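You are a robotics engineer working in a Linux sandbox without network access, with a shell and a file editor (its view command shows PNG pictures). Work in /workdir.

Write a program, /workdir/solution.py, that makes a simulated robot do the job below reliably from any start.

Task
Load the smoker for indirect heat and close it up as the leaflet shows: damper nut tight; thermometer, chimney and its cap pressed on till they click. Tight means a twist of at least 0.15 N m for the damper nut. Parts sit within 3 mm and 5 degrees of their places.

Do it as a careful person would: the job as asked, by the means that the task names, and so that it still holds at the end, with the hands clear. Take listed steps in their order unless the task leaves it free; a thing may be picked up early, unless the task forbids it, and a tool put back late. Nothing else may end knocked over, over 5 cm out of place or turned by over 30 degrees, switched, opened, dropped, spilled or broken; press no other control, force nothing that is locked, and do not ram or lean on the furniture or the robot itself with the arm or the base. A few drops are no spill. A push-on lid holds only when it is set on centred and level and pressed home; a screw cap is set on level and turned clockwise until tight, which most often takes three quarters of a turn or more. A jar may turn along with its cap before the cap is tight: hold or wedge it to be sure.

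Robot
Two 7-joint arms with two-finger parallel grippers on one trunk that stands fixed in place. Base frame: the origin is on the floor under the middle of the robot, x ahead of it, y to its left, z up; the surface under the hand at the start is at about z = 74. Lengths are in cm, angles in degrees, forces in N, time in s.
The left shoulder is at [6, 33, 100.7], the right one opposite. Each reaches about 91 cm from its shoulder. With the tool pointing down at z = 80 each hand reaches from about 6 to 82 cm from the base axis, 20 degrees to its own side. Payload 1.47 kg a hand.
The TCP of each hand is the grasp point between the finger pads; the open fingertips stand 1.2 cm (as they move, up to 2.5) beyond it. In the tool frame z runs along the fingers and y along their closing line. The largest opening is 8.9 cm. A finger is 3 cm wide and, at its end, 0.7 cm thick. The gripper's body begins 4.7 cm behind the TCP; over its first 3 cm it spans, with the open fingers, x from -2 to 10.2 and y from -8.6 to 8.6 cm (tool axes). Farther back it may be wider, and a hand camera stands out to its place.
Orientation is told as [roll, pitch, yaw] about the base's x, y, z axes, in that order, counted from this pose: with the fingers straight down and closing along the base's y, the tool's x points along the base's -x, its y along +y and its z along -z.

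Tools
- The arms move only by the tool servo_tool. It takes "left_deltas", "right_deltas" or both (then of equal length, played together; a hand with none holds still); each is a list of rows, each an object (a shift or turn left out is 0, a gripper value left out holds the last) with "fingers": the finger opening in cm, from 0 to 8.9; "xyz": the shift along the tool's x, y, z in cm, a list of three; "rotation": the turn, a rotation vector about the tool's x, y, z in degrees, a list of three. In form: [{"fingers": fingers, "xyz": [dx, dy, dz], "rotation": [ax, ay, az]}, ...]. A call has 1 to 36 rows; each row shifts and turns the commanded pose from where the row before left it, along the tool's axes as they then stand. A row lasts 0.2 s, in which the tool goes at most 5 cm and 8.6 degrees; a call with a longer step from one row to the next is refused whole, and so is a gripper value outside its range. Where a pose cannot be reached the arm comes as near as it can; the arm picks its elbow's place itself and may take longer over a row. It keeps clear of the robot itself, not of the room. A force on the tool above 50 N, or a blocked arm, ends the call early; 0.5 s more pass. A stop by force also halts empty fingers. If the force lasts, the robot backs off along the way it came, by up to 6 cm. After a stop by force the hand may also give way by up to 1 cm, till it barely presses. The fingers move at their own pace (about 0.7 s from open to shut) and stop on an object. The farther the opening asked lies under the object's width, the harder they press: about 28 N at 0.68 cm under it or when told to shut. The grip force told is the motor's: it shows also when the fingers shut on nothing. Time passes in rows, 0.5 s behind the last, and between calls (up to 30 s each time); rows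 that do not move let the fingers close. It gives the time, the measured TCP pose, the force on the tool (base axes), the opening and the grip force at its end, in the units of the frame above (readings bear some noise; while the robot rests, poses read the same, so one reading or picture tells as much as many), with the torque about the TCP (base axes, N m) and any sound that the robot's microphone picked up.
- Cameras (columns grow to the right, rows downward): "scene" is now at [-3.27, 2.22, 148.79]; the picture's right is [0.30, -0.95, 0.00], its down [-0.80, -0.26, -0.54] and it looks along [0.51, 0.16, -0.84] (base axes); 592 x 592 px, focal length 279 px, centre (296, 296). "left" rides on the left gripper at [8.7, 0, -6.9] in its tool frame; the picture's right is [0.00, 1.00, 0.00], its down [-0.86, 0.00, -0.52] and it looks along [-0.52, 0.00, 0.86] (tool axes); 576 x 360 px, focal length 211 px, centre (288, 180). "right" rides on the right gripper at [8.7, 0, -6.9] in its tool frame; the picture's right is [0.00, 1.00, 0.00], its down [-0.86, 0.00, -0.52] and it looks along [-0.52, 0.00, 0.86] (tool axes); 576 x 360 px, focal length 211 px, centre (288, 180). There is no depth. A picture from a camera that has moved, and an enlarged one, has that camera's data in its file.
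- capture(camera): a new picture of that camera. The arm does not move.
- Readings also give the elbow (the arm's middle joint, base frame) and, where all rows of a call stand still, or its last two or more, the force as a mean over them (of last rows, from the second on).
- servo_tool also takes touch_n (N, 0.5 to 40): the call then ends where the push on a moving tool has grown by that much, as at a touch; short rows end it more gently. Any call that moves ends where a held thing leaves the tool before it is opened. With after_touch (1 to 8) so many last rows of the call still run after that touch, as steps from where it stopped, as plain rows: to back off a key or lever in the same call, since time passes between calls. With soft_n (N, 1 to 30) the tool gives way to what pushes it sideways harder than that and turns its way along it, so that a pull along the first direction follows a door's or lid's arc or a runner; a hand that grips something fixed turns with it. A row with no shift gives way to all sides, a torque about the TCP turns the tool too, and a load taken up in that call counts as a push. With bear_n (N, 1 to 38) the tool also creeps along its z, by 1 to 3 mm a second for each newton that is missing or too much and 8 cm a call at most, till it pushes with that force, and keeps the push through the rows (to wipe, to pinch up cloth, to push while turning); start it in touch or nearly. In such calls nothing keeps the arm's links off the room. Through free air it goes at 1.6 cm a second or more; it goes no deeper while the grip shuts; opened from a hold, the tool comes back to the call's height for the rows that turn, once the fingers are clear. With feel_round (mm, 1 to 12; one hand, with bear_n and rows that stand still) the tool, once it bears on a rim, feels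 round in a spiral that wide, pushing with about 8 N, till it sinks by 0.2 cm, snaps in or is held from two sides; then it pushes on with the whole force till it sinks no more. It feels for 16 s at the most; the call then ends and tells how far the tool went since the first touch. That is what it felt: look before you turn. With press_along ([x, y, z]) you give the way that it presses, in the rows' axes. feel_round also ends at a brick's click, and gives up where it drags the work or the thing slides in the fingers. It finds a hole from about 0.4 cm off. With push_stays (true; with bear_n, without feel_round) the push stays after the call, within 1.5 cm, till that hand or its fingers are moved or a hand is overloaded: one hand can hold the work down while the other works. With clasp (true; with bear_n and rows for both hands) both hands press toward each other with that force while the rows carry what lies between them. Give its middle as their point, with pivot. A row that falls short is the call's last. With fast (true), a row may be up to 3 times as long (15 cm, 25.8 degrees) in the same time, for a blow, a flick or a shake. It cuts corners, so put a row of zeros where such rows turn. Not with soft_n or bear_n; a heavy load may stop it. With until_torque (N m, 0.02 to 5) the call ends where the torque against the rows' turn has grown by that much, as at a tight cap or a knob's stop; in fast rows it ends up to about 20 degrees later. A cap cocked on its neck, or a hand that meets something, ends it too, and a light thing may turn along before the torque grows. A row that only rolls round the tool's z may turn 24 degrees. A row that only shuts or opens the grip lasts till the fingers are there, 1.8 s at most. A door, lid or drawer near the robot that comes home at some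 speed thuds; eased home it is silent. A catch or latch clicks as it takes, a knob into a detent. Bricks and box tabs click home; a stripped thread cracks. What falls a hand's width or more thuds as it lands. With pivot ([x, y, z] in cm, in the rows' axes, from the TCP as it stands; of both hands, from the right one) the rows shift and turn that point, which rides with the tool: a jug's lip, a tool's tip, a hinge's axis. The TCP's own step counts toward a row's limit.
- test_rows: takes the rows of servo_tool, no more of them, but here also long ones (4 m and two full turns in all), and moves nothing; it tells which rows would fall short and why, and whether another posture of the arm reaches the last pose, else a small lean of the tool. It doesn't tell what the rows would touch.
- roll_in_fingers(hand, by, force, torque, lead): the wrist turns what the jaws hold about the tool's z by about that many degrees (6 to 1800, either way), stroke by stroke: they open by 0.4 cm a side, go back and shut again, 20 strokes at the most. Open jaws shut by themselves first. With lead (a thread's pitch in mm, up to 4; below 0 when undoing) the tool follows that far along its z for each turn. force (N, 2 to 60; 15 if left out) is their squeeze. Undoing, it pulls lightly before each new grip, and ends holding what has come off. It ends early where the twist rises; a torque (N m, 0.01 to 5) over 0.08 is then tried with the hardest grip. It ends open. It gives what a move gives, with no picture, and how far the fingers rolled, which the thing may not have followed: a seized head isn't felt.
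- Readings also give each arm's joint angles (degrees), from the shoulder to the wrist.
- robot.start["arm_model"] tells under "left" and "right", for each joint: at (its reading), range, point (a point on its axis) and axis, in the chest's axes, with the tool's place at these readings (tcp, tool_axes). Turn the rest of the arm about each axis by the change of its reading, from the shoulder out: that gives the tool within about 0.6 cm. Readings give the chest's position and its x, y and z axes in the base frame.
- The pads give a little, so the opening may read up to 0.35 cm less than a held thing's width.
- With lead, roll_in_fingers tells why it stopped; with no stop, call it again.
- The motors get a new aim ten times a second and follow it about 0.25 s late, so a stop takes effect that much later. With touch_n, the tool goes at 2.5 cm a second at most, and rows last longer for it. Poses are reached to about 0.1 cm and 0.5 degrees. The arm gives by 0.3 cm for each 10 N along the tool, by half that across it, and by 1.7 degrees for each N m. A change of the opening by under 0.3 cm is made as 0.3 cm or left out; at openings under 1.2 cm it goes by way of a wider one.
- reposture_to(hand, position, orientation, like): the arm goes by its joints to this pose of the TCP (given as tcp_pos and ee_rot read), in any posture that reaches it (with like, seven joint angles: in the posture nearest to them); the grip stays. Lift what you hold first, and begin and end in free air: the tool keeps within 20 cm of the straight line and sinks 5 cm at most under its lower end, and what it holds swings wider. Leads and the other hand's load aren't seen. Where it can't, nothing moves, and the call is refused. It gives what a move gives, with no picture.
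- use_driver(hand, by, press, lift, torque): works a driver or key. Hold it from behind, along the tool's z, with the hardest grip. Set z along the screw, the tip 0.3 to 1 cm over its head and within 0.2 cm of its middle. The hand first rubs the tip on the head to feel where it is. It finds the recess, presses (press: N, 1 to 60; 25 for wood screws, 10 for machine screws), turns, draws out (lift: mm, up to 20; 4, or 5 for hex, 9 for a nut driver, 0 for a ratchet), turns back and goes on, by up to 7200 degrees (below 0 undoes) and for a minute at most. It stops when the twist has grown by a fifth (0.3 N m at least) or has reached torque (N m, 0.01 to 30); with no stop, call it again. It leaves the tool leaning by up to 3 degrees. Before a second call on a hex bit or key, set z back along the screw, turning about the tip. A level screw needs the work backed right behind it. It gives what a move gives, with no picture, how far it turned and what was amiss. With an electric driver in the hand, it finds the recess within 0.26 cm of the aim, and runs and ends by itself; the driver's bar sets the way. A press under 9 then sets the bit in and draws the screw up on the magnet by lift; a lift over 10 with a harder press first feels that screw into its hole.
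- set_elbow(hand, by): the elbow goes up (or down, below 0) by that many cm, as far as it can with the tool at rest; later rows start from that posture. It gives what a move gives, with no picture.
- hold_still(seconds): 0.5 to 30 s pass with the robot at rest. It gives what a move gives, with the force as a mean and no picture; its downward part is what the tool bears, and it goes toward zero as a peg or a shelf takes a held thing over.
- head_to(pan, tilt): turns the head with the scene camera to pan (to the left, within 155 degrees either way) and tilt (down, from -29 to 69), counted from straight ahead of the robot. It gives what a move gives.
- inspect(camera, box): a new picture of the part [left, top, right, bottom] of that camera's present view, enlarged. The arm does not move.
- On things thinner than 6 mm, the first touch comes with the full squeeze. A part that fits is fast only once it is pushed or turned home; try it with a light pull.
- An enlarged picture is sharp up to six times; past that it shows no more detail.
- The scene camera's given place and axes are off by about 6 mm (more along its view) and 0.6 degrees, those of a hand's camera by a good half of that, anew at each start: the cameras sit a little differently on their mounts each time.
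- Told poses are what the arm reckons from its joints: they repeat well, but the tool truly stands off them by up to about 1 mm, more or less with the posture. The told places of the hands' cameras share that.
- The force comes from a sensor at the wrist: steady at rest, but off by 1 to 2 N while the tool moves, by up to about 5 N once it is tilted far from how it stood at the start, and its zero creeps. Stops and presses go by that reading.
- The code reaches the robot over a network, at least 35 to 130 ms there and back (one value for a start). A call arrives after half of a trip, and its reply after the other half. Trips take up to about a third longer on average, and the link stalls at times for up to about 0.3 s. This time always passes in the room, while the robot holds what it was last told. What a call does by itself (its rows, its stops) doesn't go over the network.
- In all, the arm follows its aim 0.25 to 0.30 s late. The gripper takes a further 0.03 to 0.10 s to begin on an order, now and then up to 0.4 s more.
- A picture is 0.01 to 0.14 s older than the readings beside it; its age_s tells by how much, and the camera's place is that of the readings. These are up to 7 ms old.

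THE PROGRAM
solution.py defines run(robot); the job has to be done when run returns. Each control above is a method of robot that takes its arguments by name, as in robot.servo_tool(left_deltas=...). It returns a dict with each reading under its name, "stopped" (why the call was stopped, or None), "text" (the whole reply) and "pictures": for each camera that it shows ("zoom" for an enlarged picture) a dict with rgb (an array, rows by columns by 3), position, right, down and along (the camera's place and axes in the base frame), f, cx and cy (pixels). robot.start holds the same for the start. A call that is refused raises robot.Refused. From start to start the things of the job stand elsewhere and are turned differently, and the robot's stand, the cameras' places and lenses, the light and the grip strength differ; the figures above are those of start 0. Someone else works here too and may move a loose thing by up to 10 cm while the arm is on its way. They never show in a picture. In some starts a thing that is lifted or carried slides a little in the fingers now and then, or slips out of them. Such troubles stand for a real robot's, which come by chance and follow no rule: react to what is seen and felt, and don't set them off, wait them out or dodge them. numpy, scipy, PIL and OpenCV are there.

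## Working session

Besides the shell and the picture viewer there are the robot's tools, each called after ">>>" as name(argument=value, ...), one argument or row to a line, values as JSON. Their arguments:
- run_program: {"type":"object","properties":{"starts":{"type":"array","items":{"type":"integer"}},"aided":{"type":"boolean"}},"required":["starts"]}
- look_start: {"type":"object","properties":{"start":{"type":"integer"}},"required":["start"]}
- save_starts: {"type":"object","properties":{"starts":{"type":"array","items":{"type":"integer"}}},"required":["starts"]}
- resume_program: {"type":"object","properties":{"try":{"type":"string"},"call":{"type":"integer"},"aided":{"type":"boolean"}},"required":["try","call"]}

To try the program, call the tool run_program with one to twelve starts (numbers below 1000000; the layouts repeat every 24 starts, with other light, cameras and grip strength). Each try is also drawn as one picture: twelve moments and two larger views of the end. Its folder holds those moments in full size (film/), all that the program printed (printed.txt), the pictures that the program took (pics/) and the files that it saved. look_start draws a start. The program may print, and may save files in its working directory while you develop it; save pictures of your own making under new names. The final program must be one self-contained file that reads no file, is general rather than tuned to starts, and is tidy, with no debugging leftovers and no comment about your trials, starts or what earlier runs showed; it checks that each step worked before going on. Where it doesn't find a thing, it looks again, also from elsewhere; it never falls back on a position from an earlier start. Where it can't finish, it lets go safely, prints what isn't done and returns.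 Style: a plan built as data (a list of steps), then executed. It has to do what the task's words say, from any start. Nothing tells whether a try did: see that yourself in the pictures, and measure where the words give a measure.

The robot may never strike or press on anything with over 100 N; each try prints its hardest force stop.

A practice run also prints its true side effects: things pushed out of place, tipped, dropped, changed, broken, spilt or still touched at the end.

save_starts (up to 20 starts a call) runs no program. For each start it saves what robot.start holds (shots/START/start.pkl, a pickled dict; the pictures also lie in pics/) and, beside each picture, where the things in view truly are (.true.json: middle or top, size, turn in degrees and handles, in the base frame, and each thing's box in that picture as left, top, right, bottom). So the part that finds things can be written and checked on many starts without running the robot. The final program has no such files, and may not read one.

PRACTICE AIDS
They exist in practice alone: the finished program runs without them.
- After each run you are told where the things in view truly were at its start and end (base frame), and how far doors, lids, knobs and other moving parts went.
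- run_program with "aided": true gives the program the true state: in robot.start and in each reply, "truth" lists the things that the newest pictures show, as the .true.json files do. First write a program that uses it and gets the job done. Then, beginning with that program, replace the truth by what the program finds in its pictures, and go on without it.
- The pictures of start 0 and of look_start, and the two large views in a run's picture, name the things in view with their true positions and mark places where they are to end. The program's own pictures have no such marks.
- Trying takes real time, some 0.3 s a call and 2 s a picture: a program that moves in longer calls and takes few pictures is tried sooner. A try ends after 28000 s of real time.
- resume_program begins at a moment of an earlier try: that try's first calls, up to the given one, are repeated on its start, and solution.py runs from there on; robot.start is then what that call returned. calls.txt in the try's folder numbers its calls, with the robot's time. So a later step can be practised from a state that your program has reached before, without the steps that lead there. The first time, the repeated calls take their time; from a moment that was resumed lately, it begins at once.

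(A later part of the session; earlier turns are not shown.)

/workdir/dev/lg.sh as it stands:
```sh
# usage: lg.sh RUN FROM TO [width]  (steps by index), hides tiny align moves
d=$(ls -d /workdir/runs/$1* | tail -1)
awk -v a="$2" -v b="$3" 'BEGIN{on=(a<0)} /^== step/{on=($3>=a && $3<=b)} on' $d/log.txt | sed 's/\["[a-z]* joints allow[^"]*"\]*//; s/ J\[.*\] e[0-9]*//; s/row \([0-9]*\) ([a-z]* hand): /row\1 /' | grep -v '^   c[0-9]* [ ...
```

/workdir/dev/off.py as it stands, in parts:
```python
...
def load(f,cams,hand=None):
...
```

```bash
cd /workdir && sh dev/lg.sh 018_start26 14 14 190 | head -34; sh dev/lg.sh 018_start26 14 14 190 | tail -24; grep -E "refit.*firebox" runs/018_start26/log.txt | cut -c1-150 | awk 'NR%3==0'; python - <<'E'
import pickle,numpy as np
np.set_printoptions(precision=2,suppress=True)
for s in (24,26,29,33):
    st=pickle.load(open(f'/workdir/runs/018_start{s}/state0.pkl','rb')); print(s,[c[1] for c in st['cams']],[c[0] for c in st['cams']])
E
```

```text
== step 14 lid call 600 t 754.3 real 803
c602 l 19 p[59.45,49.7,99.84] r[-0.2,16.1,-179.9] F[-0.9,0.3,0.7] w8.89 g0.1 
c605 l 15 p[59.71,39.19,96.81] r[0.0,-10.8,100.1] F[-0.8,0.4,0.5] w8.89 g0.1 
 refit v148,149 lid s0.78 n6 at[57.92 49.73 79.15] yaw -90.6 tilt 0.0 d[-0.01 -0.02 -0.] | truth d[0.02 -0.07 -0.05] yaw -91.0 tilt 0
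 choose 0.1s lid [57.92 49.73 79.15] yaw -91 tilt 0 sup 0.78 left cost 0.01 open 3.6 drop 0.00 tilts 0/0 tip[0. 0. 8.1] to [57.18 18.87 85.5]
c610 l 14 p[58.04,49.79,91.57] r[0.1,0.2,179.3] F[-0.4,0.2,0.6] w3.56 g0.0 
 refit v150 lid s0.85 n6 at[57.92 49.72 79.15] yaw -90.6 tilt 0.0 d[-0. -0. -0.] | truth d[0.02 -0.08 -0.05] yaw -91.0 tilt 0
c613 l 12 t4 p[57.84,49.69,87.09] r[-0.2,-0.5,179.3] F[-0.6,0.6,0.8] w3.56 g0.1 
 refit v151 lid s0.83 n6 at[57.93 49.72 79.15] yaw -90.6 tilt 0.0 d[0.01 -0.01 -0.] | truth d[0.03 -0.08 -0.05] yaw -91.0 tilt 0
c617 l 7 t4 p[57.87,49.71,84.64] r[0.1,0.2,179.3] F[-0.9,0.2,0.7] w3.56 g0.0 
c621 l 3 p[57.93,49.75,85.63] r[0.1,0.2,179.3] F[-0.5,0.0,-5.6] w1.8 g27.9 
c622 l 3 p[57.95,49.71,88.64] r[0.1,0.2,179.3] F[-0.6,0.2,-5.6] w1.8 g27.7 
 load v153 lid at[-0.07 0. 5.49] s0.91 | true[-0.15 -0. 5.42] tilt 0 (est 0)
c625 l 19 p[53.27,19.02,101.13] r[0.0,0.1,177.3] F[-0.8,0.0,-5.9] w1.8 g28.3 
 load v154 lid at[-0.07 0. 5.49] s0.83 | true[-0.09 -0.06 5.43] tilt 0 (est 0)
 refit v154 firebox s0.54 n0 at[57.6 16.79 81.44] yaw -92.2 tilt 0.0 d[0.53 0.26 0.] | truth d[0.6 0.29 0.09] yaw -93.0 tilt 0
c627 l 4 p[57.83,19.24,101.11] r[0.0,0.1,177.3] F[-0.6,0.0,-5.7] w1.8 g28.2 
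c631 l 9 t3 p[57.78,19.04,97.48] r[0.0,0.1,177.7] F[-0.7,0.0,-5.3] w1.8 g27.5 
c633 l 11 t3 p[57.82,19.19,96.97] r[0.0,0.2,177.8] F[-0.3,0.1,-4.9] w1.8 g27.9 row6 TOUCH 
 load v155 lid at[-0.07 0. 5.49] s0.91 | true[-0.08 -0.04 5.44] tilt 0 (est 0)
c637 l 11 t3 p[57.96,19.17,96.94] r[0.0,0.2,177.8] F[-0.3,-0.4,-4.6] w1.8 g27.7 row6 TOUCH 
 load v156 lid at[-0.07 0. 5.49] s0.90 | true[-0.08 -0.06 5.38] tilt 0 (est 0)
c641 l 11 t3 p[57.75,19.18,96.97] r[0.0,0.1,177.8] F[-0.8,0.3,-5.1] w1.8 g27.4 row6 TOUCH 
 load v157 lid at[-0.07 0. 5.49] s0.81 | true[-0.05 -0.04 5.48] tilt 1 (est 0)
c647 l 11 t3 p[57.81,18.9,96.96] r[0.0,0.0,177.8] F[-0.6,0.0,-4.5] w1.8 g27.7 row6 TOUCH 
 load v158 lid at[-0.07 0. 5.49] s0.84 | true[-0.1 -0.01 5.39] tilt 0 (est 0)
c651 l 11 t3 p[57.82,19.32,96.96] r[0.0,0.0,177.8] F[-0.9,0.3,-5.3] w1.8 g28.2 row6 TOUCH 
 load v159 lid at[-0.07 0. 5.49] s0.93 | true[-0.1 -0.05 5.48] tilt 0 (est 0)
c657 l 12 t3 p[58.13,19.1,96.95] r[0.0,0.1,177.8] F[-0.6,0.1,-5.0] w1.8 g28.1 row7 TOUCH 
 load v160 lid at[-0.07 0. 5.49] s0.94 | true[-0.11 -0.02 5.49] tilt 0 (est 0)
c661 l 11 t3 p[57.46,19.12,96.92] r[0.0,0.0,177.7] F[-0.9,-0.7,-5.2] w1.8 g27.6 row6 TOUCH 
 load v161 lid at[-0.07 0. 5.49] s0.89 | true[-0.09 -0.03 5.42] tilt 0 (est 0)
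c667 l 11 t3 p[57.91,18.93,96.92] r[0.0,0.1,177.8] F[-1.1,0.3,-5.0] w1.8 g28.4 row6 TOUCH 
 load v162 lid at[-0.07 0. 5.49] s0.90 | true[-0.13 -0.06 5.41] tilt 0 (est 0)
 load v245 lid at[0.07 0. 5.52] s0.85 | true[0.08 -0.05 5.42] tilt 1 (est 0)
c1083 l 11 t3 p[58.01,18.76,96.81] r[0.0,0.2,177.5] F[-1.7,0.4,-5.8] w1.8 g27.2 row7 TOUCH 
 load v246 lid at[0.07 0. 5.52] s0.93 | true[0.11 -0.07 5.41] tilt 1 (est 0)
c1089 l 10 t3 p[57.07,18.77,96.29] r[0.0,-0.1,177.4] F[-1.8,0.5,-4.8] w1.8 g28.4 row9 TOUCH 
c1091 l 4 p[57.11,18.79,98.3] r[0.0,-0.1,177.4] F[-1.4,-0.3,-0.3] w2.38 g0.0 
c1092 l 4 p[57.1,18.78,104.32] r[0.0,-0.1,177.5] F[-1.3,0.2,-0.2] w2.38 g0.1 
 refit v247 lid s0.88 n1 at[57.24 18.75 90.65] yaw -92.5 tilt 0.0 d[-0.38 -0.04 -0.] | truth d[0.04 -0.05 -0.05] yaw -92.0 tilt 0
c1095 l 9 p[59.65,18.68,114.68] r[0.0,16.5,180.0] F[-1.4,0.0,-0.4] w8.89 g0.1 
c1098 l 17 p[54.91,31.66,110.97] r[0.2,-10.5,-80.0] F[-1.8,0.2,-0.2] w8.89 g0.0 
 refit v247,248,249 lid s0.84 n3 at[57.21 18.77 90.61] yaw -92.5 tilt 0.5 d[-0.03 0.02 -0.04] | truth d[0.01 -0.03 -0.09] yaw -92.0 tilt 0
lid: 4.1 mm and 0.5 degrees off its place
 TRUE offset lid [0.03 0.08 0.] yaw 1 tilt 0
lid: the lid is off its place
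Traceback (most recent call last):
 File "solution.py", line 1991, in run
 try: globals().get('experiment',_run)(robot)
 ~~~~~~~~~~~~~~~~~~~~~~~~~~~~~~~~^^^^^^^
 File "solution.py", line 1999, in experiment
 for s in PLAN[:16]: job.carry_out(s)
 ~~~~~~~~~~~~~^^^
 File "solution.py", line 1756, in carry_out
 raise Setback(f"the {step.part.name} could not be put in its place")
<run_path>.Setback: the lid could not be put in its place
END calls 1099 t 1283.2 real 1400
  refit v32 firebox s0.81 n5 at[57.08 16.54 81.44] yaw -92.9 tilt 0.0 d[-0.    0.03  0.  ] | truth d[-0.02  0.04  0.09] yaw -93.0 tilt 0
  refit v57 firebox s0.83 n5 at[57.06 16.5  81.44] yaw -92.6 tilt 0.0 d[-0.   -0.02  0.  ] | truth d[-0.04  0.    0.09] yaw -93.0 tilt 0
  refit v78 firebox s0.58 n5 at[57.04 16.51 81.44] yaw -92.6 tilt 0.0 d[0.   0.01 0.  ] | truth d[-0.06  0.01  0.09] yaw -93.0 tilt 0
  refit v87 firebox s0.56 n5 at[57.05 16.52 81.44] yaw -92.7 tilt 0.0 d[-0. -0.  0.] | truth d[0.05 0.02 0.09] yaw -93.0 tilt 0
  refit v104 firebox s0.71 n5 at[57.08 16.52 81.44] yaw -92.7 tilt 0.0 d[ 0.03 -0.    0.  ] | truth d[0.08 0.02 0.09] yaw -93.0 tilt 0
  refit v116 firebox s0.73 n5 at[57.06 16.52 81.44] yaw -92.7 tilt 0.0 d[ 0.01  0.01 -0.  ] | truth d[0.06 0.02 0.09] yaw -93.0 tilt 0
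  refit v136 firebox s0.64 n5 at[57.06 16.52 81.44] yaw -92.7 tilt 0.0 d[ 0.02 -0.    0.  ] | truth d[0.06 0.02 0.09] yaw -93.0 tilt 0
  refit v146 firebox s0.72 n5 at[57.07 16.53 81.44] yaw -92.7 tilt 0.0 d[-0.    0.02 -0.  ] | truth d[0.07 0.03 0.09] yaw -93.0 tilt 0
  refit v206 firebox s0.64 n0 at[57.4  16.46 81.44] yaw -92.4 tilt 0.0 d[-0.38 -0.02 -0.  ] | truth d[ 0.4  -0.04  0.09] yaw -93.0 tilt 0
24 [array([ 0.16,  0.03, -0.71,  0.28, -0.22, -0.19]), array([ 0.23, -0.01,  0.12, -0.  ,  0.16, -0.15])] [array([ 0.02,  0.  , -0.04]), array([0.  , 0.1 , 0.04])]
26 [array([-0.09,  0.1 ,  0.22,  0.11,  0.09, -0.17]), array([ 0.2 ,  0.1 ,  0.29,  0.03,  0.25, -0.02])] [array([ 0.02, -0.02, -0.02]), array([0.04, 0.08, 0.04])]
29 [array([ 0.2 , -0.08, -0.08, -0.1 , -0.05, -0.35]), array([ 0.06,  0.15,  0.34, -0.01, -0.23, -0.12])] [array([-0.03, -0.03, -0.02]), array([ 0.1 , -0.03,  0.01])]
33 [array([-0.08, -0.12, -0.75,  0.14,  0.41, -0.11]), array([-0.07,  0.18,  0.67, -0.1 , -0.02, -0.07])] [array([ 0.02, -0.02, -0.02]), array([0.06, 0.09, 0.05])]
```

```bash
cd /workdir && for s in 24 26 29 33; do echo "# $s"; grep -E "refit.*basket|load.*basket" runs/018_start$s/log.txt | cut -c1-160 | sed 's/charcoal basket //; s/  */ /g' | head -13; done
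```

```text
# 24
 refit v17,18 s0.76 n6 at[30.07 60.33 76.96] yaw 95.7 tilt 0.0 d[-0.3 0. 0. ] | truth d[-0.03 -0.07 -0.04] yaw -84.0 tilt 0
 refit v19 s0.76 n6 at[30.06 60.32 76.96] yaw 95.7 tilt 0.0 d[-0.01 -0. 0. ] | truth d[-0.04 -0.08 -0.04] yaw -84.0 tilt 0
 refit v20 s0.73 n6 at[30.06 60.32 76.96] yaw 95.7 tilt 0.0 d[-0. 0. 0.] | truth d[-0.04 -0.08 -0.04] yaw -84.0 tilt 0
 load v22 at[0.04 0. 3.09] s0.88 | true[ 0.03 -0.03 3.09] tilt 0 (est 0)
 load v23 at[0.04 0. 3.09] s0.81 | true[ 0.07 -0.04 3.08] tilt 0 (est 0)
 load v24 at[0.04 0. 3.09] s0.86 | true[ 0.09 -0.02 3.03] tilt 0 (est 0)
 refit v25 s0.81 n1 at[50.63 20.14 79.86] yaw 90.1 tilt 0.0 d[ 0.16 -0.06 0. ] | truth d[ 0.13 -0.06 -0.04] yaw -90.0 tilt 0
 refit v36 s0.89 n1 at[50.52 20.15 79.86] yaw 90.0 tilt 0.0 d[-0.12 0.02 0. ] | truth d[ 0.02 -0.05 -0.04] yaw -90.0 tilt 0
 refit v37 s0.90 n1 at[50.53 20.15 79.86] yaw 90.1 tilt 0.0 d[0.02 0.01 0. ] | truth d[ 0.03 -0.05 -0.04] yaw -90.0 tilt 0
 refit v43 s0.86 n1 at[50.53 20.13 79.86] yaw 90.1 tilt 0.0 d[-0.01 -0.02 0. ] | truth d[ 0.03 -0.07 -0.04] yaw -90.0 tilt 0
 refit v50 s0.79 n1 at[50.51 20.16 79.86] yaw 89.9 tilt 0.0 d[-0.02 0. 0. ] | truth d[ 0.01 -0.04 -0.04] yaw -90.0 tilt 0
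 refit v51 s0.75 n1 at[50.62 20.16 79.86] yaw 89.8 tilt 0.0 d[0.11 0. 0. ] | truth d[ 0.12 -0.04 -0.04] yaw -90.0 tilt 0
 refit v70 s0.76 n1 at[50.69 20.14 79.86] yaw 90.1 tilt 0.0 d[ 0.07 -0. 0. ] | truth d[ 0.19 -0.06 -0.04] yaw -90.0 tilt 0
# 26
 refit v17,18 s0.74 n6 at[33.54 60.87 76.96] yaw 6.3 tilt 0.0 d[0.02 0.01 0. ] | truth d[ 0.04 -0.03 -0.04] yaw 6.0 tilt 0
 refit v19 s0.74 n6 at[33.55 60.87 76.96] yaw 6.2 tilt 0.0 d[0.01 0. 0. ] | truth d[ 0.05 -0.03 -0.04] yaw 6.0 tilt 0
 refit v20 s0.73 n6 at[33.55 60.88 76.96] yaw 6.2 tilt 0.0 d[0. 0.01 0. ] | truth d[ 0.05 -0.02 -0.04] yaw 6.0 tilt 0
 load v22 at[-0.06 0. 3. ] s0.86 | true[-0.03 -0.04 3. ] tilt 0 (est 1)
 load v23 at[-0.06 0. 3. ] s0.80 | true[-0. -0.03 2.97] tilt 0 (est 0)
 load v24 at[-0.06 0. 3. ] s0.82 | true[-0.02 -0.03 2.98] tilt 0 (est 0)
 refit v25 s0.78 n1 at[57.84 26.01 79.86] yaw -92.7 tilt 0.0 d[ 0.29 -0.04 0. ] | truth d[ 0.14 -0.09 -0.04] yaw -93.0 tilt 0
 refit v25,26,27 s0.68 n3 at[57.91 26. 79.92] yaw -92.6 tilt 0.6 d[ 0.07 -0.01 0.06] | truth d[ 0.21 -0.1 0.02] yaw -93.0 tilt 0
 refit v32 s0.81 n3 at[57.8 26.01 79.93] yaw -92.6 tilt 0.6 d[-0.12 -0.02 -0. ] | truth d[ 0.1 -0.09 0.03] yaw -93.0 tilt 0
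 refit v39 s0.78 n3 at[57.77 26.01 79.93] yaw -92.8 tilt 0.6 d[-0.02 0.02 -0. ] | truth d[ 0.07 -0.09 0.03] yaw -93.0 tilt 0
 refit v40 s0.75 n3 at[57.74 26.01 79.93] yaw -92.7 tilt 0.6 d[-0.04 -0. -0. ] | truth d[ 0.04 -0.09 0.03] yaw -93.0 tilt 0
 refit v48 s0.86 n3 at[57.73 26.01 79.93] yaw -92.7 tilt 0.6 d[ 0.03 0.01 -0. ] | truth d[ 0.03 -0.19 0.03] yaw -93.0 tilt 0
 refit v57 s0.83 n3 at[57.76 26.01 79.93] yaw -92.7 tilt 0.6 d[ 0.06 0.02 -0. ] | truth d[ 0.06 -0.19 0.03] yaw -93.0 tilt 0
# 29
 refit v17,18 s0.70 n6 at[30.8 50.46 76.96] yaw 1.7 tilt 0.0 d[-0.01 0.05 -0. ] | truth d[ 0. 0.06 -0.04] yaw 2.0 tilt 0
 refit v19 s0.76 n6 at[30.79 50.46 76.96] yaw 1.7 tilt 0.0 d[-0.01 0. -0. ] | truth d[-0.01 0.06 -0.04] yaw 2.0 tilt 0
 refit v20 s0.70 n6 at[30.78 50.46 76.96] yaw 1.7 tilt 0.0 d[-0.01 -0. -0. ] | truth d[-0.02 0.06 -0.04] yaw 2.0 tilt 0
 load v22 at[0.03 0. 3.02] s0.80 | true[-0.08 0.01 2.95] tilt 0 (est 0)
 load v23 at[0.03 0. 3.02] s0.67 | true[-0.06 0.05 2.98] tilt 0 (est 0)
 load v24 at[0.03 0. 3.02] s0.91 | true[0.02 0.05 2.94] tilt 0 (est 0)
 refit v25 s0.80 n1 at[50.72 20.36 79.86] yaw -89.7 tilt 0.0 d[0.19 0.11 0. ] | truth d[ 0.22 0.16 -0.04] yaw -90.0 tilt 0
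 refit v25,26,27 s0.72 n3 at[50.76 20.34 79.87] yaw -89.7 tilt 0.6 d[ 0.04 -0.02 0.01] | truth d[ 0.26 0.14 -0.03] yaw -90.0 tilt 0
 refit v44 s0.85 n3 at[50.56 20.34 79.87] yaw -89.8 tilt 0.6 d[-0.19 -0. 0. ] | truth d[ 0.06 0.14 -0.03] yaw -90.0 tilt 0
 refit v68 s0.85 n3 at[50.56 20.34 79.87] yaw -89.8 tilt 0.6 d[0. 0. 0.] | truth d[ 0.06 0.14 -0.03] yaw -90.0 tilt 0
# 33
 refit v17,18 s0.67 n6 at[36.83 45.78 76.96] yaw 86.2 tilt 0.0 d[-0.03 -0.01 -0. ] | truth d[ 0.03 -0.02 -0.04] yaw -94.0 tilt 0
 refit v19 s0.74 n6 at[36.84 45.78 76.96] yaw 86.2 tilt 0.0 d[ 0.01 -0.01 -0. ] | truth d[ 0.04 -0.02 -0.04] yaw -94.0 tilt 0
 refit v20 s0.69 n6 at[36.83 45.78 76.96] yaw 86.2 tilt 0.0 d[-0.01 0. -0. ] | truth d[ 0.03 -0.02 -0.04] yaw -94.0 tilt 0
 load v22 at[0.06 0. 3.05] s0.84 | true[ 0.02 -0.03 2.92] tilt 0 (est 0)
 load v23 at[0.06 0. 3.05] s0.81 | true[-0.04 0.02 3.01] tilt 0 (est 0)
 load v24 at[0.06 0. 3.05] s0.85 | true[-0.05 -0.04 2.99] tilt 0 (est 0)
 refit v25 s0.74 n1 at[55.69 20.16 79.86] yaw 90.3 tilt 0.0 d[ 0.14 -0.06 0. ] | truth d[ 0.19 -0.04 -0.04] yaw -90.0 tilt 0
 refit v30 s0.77 n1 at[55.5 20.16 79.86] yaw 90.3 tilt 0.0 d[-0.16 0.02 0. ] | truth d[-0. -0.04 -0.04] yaw -90.0 tilt 0
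 refit v31 s0.78 n1 at[55.51 20.15 79.86] yaw 90.3 tilt 0.0 d[ 0.01 -0.02 0. ] | truth d[ 0.01 -0.05 -0.04] yaw -90.0 tilt 0
 refit v43 s0.78 n1 at[55.5 20.17 79.86] yaw 90.3 tilt 0.0 d[-0.02 0. 0. ] | truth d[-0. -0.03 -0.04] yaw -90.0 tilt 0
 refit v50 s0.78 n1 at[55.54 20.17 79.86] yaw 90.3 tilt 0.0 d[0.01 0. 0. ] | truth d[ 0.04 -0.03 -0.04] yaw -90.0 tilt 0
 refit v51 s0.75 n1 at[55.61 20.17 79.86] yaw 90.3 tilt 0.0 d[ 0.07 -0. 0. ] | truth d[ 0.11 -0.03 -0.04] yaw -90.0 tilt 0
 refit v57 s0.73 n1 at[55.68 20.16 79.86] yaw 90.3 tilt 0.0 d[0.07 0. 0. ] | truth d[ 0.18 -0.04 -0.04] yaw -90.0 tilt 0
```

```bash
cd /workdir && for s in 24 26 33; do echo "# $s"; grep -B1 -E "mm and .* degrees off" runs/018_start$s/log.txt | grep refit | sed 's/at\[[^]]*\]//; s/  */ /g; s/\[ /[/g; s/ \]/]/g; s/-0\. /0 /g; s/refit //; s/tilt 0.0 //; s/tilt 0$//' | cut -c1-130; done
```

```text
# 24
 v25 charcoal basket s0.81 n1 yaw 90.1 d[0.16 -0.06 0.] | truth d[0.13 -0.06 -0.04] yaw -90.0 
 v38 briquette s0.78 n1 yaw 90.0 d[0.01 -0.08 0.] | truth d[-0.06 -0.05 -0.] yaw -90.0 
 v45 briquette s0.66 n1 yaw 0.7 d[0.03 0.13 -0.] | truth d[0.05 0.08 -0.] yaw -90.0 
 v52 briquette s0.71 n1 yaw -90.0 d[0.09 0.06 0.] | truth d[-0.02 0.11 -0.] yaw -1.0 
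 v72,73,74 briquette s0.51 n3 yaw 90.7 tilt 7.8 d[0.6 -0.54 0.42] | truth d[0 -0.45 -0.09] yaw -167.0 tilt 131
# 26
 v25,26,27 charcoal basket s0.68 n3 yaw -92.6 tilt 0.6 d[0.07 -0.01 0.06] | truth d[0.21 -0.1 0.02] yaw -93.0 
 v34 briquette s0.62 n1 yaw -2.9 tilt 0.6 d[0.06 0.15 0.] | truth d[0.06 -0.02 0.07] yaw -93.0 
 v41,42,43 briquette s0.74 n3 yaw -3.0 tilt 2.4 d[0.08 0.01 0.02] | truth d[0.11 -0.03 0.08] yaw -92.0 
 v50,51,52 briquette s0.71 n3 yaw -2.3 tilt 3.8 d[0. -0.01 0.12] | truth d[0.06 -0.09 0.15] yaw -92.0 
 v59 briquette s0.81 n1 yaw 88.2 tilt 0.6 d[0.08 -0.08 -0.] | truth d[0.11 -0.13 0.12] yaw -2.0 
 v66 briquette s0.66 n1 yaw -3.7 tilt 0.6 d[-0.06 -0.02 0.] | truth d[0.07 -0.05 0.01] yaw 175.0 
 v73 briquette s0.76 n1 yaw 177.6 tilt 0.6 d[-0.04 -0.13 -0.] | truth d[0.15 -0.1 0.11] yaw -3.0 
 v80,81,82 hickory stick s0.84 n3 yaw 87.5 tilt 2.3 d[-0.05 0.04 -0.1] | truth d[0.09 0.01 -0.05] yaw -93.0 
 v88,89,90 hickory stick s0.85 n3 yaw 85.4 tilt 2.7 d[-0.01 0.04 -0.08] | truth d[0.05 0. -0.05] yaw 85.0 
 v97 hickory stick s0.82 n1 yaw 87.8 tilt 0.6 d[0.1 -0.09 -0.] | truth d[0.1 0 0.03] yaw 88.0 
 v106,107,108 drip pan s0.85 n3 yaw 87.1 tilt 0.6 d[0.12 0.06 0.04] | truth d[0.09 -0.05 0.03] yaw 88.0 
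 v117 heat baffle s0.90 n1 yaw 87.6 d[-0.04 0.01 0.] | truth d[0.03 -0.03 -0.03] yaw 88.0 
 v127,128,129 grease cup s0.70 n3 yaw -2.8 tilt 0.1 d[0.03 0.09 -0.15]
 v138 cooking grate s0.75 n1 yaw 87.7 d[-0.14 -0.08 0.] | truth d[-0.07 -0.02 0.02] yaw -92.0 
 v147 brisket s0.64 n1 yaw -92.2 d[0.02 0.01 -0.] | truth d[0.05 -0.02 -0.03] yaw 88.0 
 v247,248,249 lid s0.84 n3 yaw -92.5 tilt 0.5 d[-0.03 0.02 -0.04] | truth d[0.01 -0.03 -0.09] yaw -92.0 
# 33
 v25 charcoal basket s0.74 n1 yaw 90.3 d[0.14 -0.06 0.] | truth d[0.19 -0.04 -0.04] yaw -90.0 
 v32 briquette s0.73 n1 yaw 0.2 d[0.04 -0.09 0.] | truth d[0.07 -0.07 0.] yaw -90.0 
 v45 briquette s0.71 n1 yaw 0.7 d[0.07 -0.04 0.] | truth d[0.05 0.05 -0.] yaw -90.0 
 v52 briquette s0.73 n1 yaw 0.3 d[0.01 -0.05 -0.] | truth d[0.1 -0.03 -0.] yaw -89.0 
 v59 briquette s0.75 n1 yaw 0.3 d[0.11 0.05 0.] | truth d[0.14 0.02 0.] yaw -89.0 
 v66 briquette s0.80 n1 yaw -180.0 d[-0.06 -0.01 -0.] | truth d[0.06 0 -0.] yaw -90.0 
 v79 briquette s0.82 n1 yaw 2.0 d[-0.12 0.02 0.] | truth d[0.12 -0.08 0.] yaw -88.0 
 v86 hickory stick s0.81 n1 yaw -89.7 d[0.11 0.01 0.] | truth d[0.08 -0.05 -0.03] yaw 90.0 
 v92 hickory stick s0.83 n1 yaw -88.9 d[-0.1 0.08 0.] | truth d[0.12 0.05 -0.03] yaw -89.0 
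 v101 drip pan s0.93 n1 yaw 90.2 d[-0.1 -0.07 0.] | truth d[0.07 0.05 -0.01] yaw 90.0 
 v112 heat baffle s0.87 n1 yaw 90.3 d[-0.04 -0.04 0.] | truth d[0.1 -0.02 -0.03] yaw 90.0 
 v122 grease cup s0.72 n1 yaw 90.2 d[-0.03 -0.14 -0.]
 v131 cooking grate s0.76 n1 yaw 90.1 d[0.06 0.1 0.] | truth d[0.03 0.03 0.02] yaw -90.0 
 v140 brisket s0.63 n1 yaw 89.8 d[0.13 0.07 0.] | truth d[0.09 0 -0.03] yaw -90.0 
 v148 lid s0.85 n1 yaw -89.8 d[-0.02 -0.06 -0.] | truth d[0.13 -0.02 -0.05] yaw -90.0 
 v158 vent damper s0.69 n1 yaw 89.9 d[0.02 0.09 -0.] | truth d[0.04 -0.03 -0.] yaw -90.0 
```

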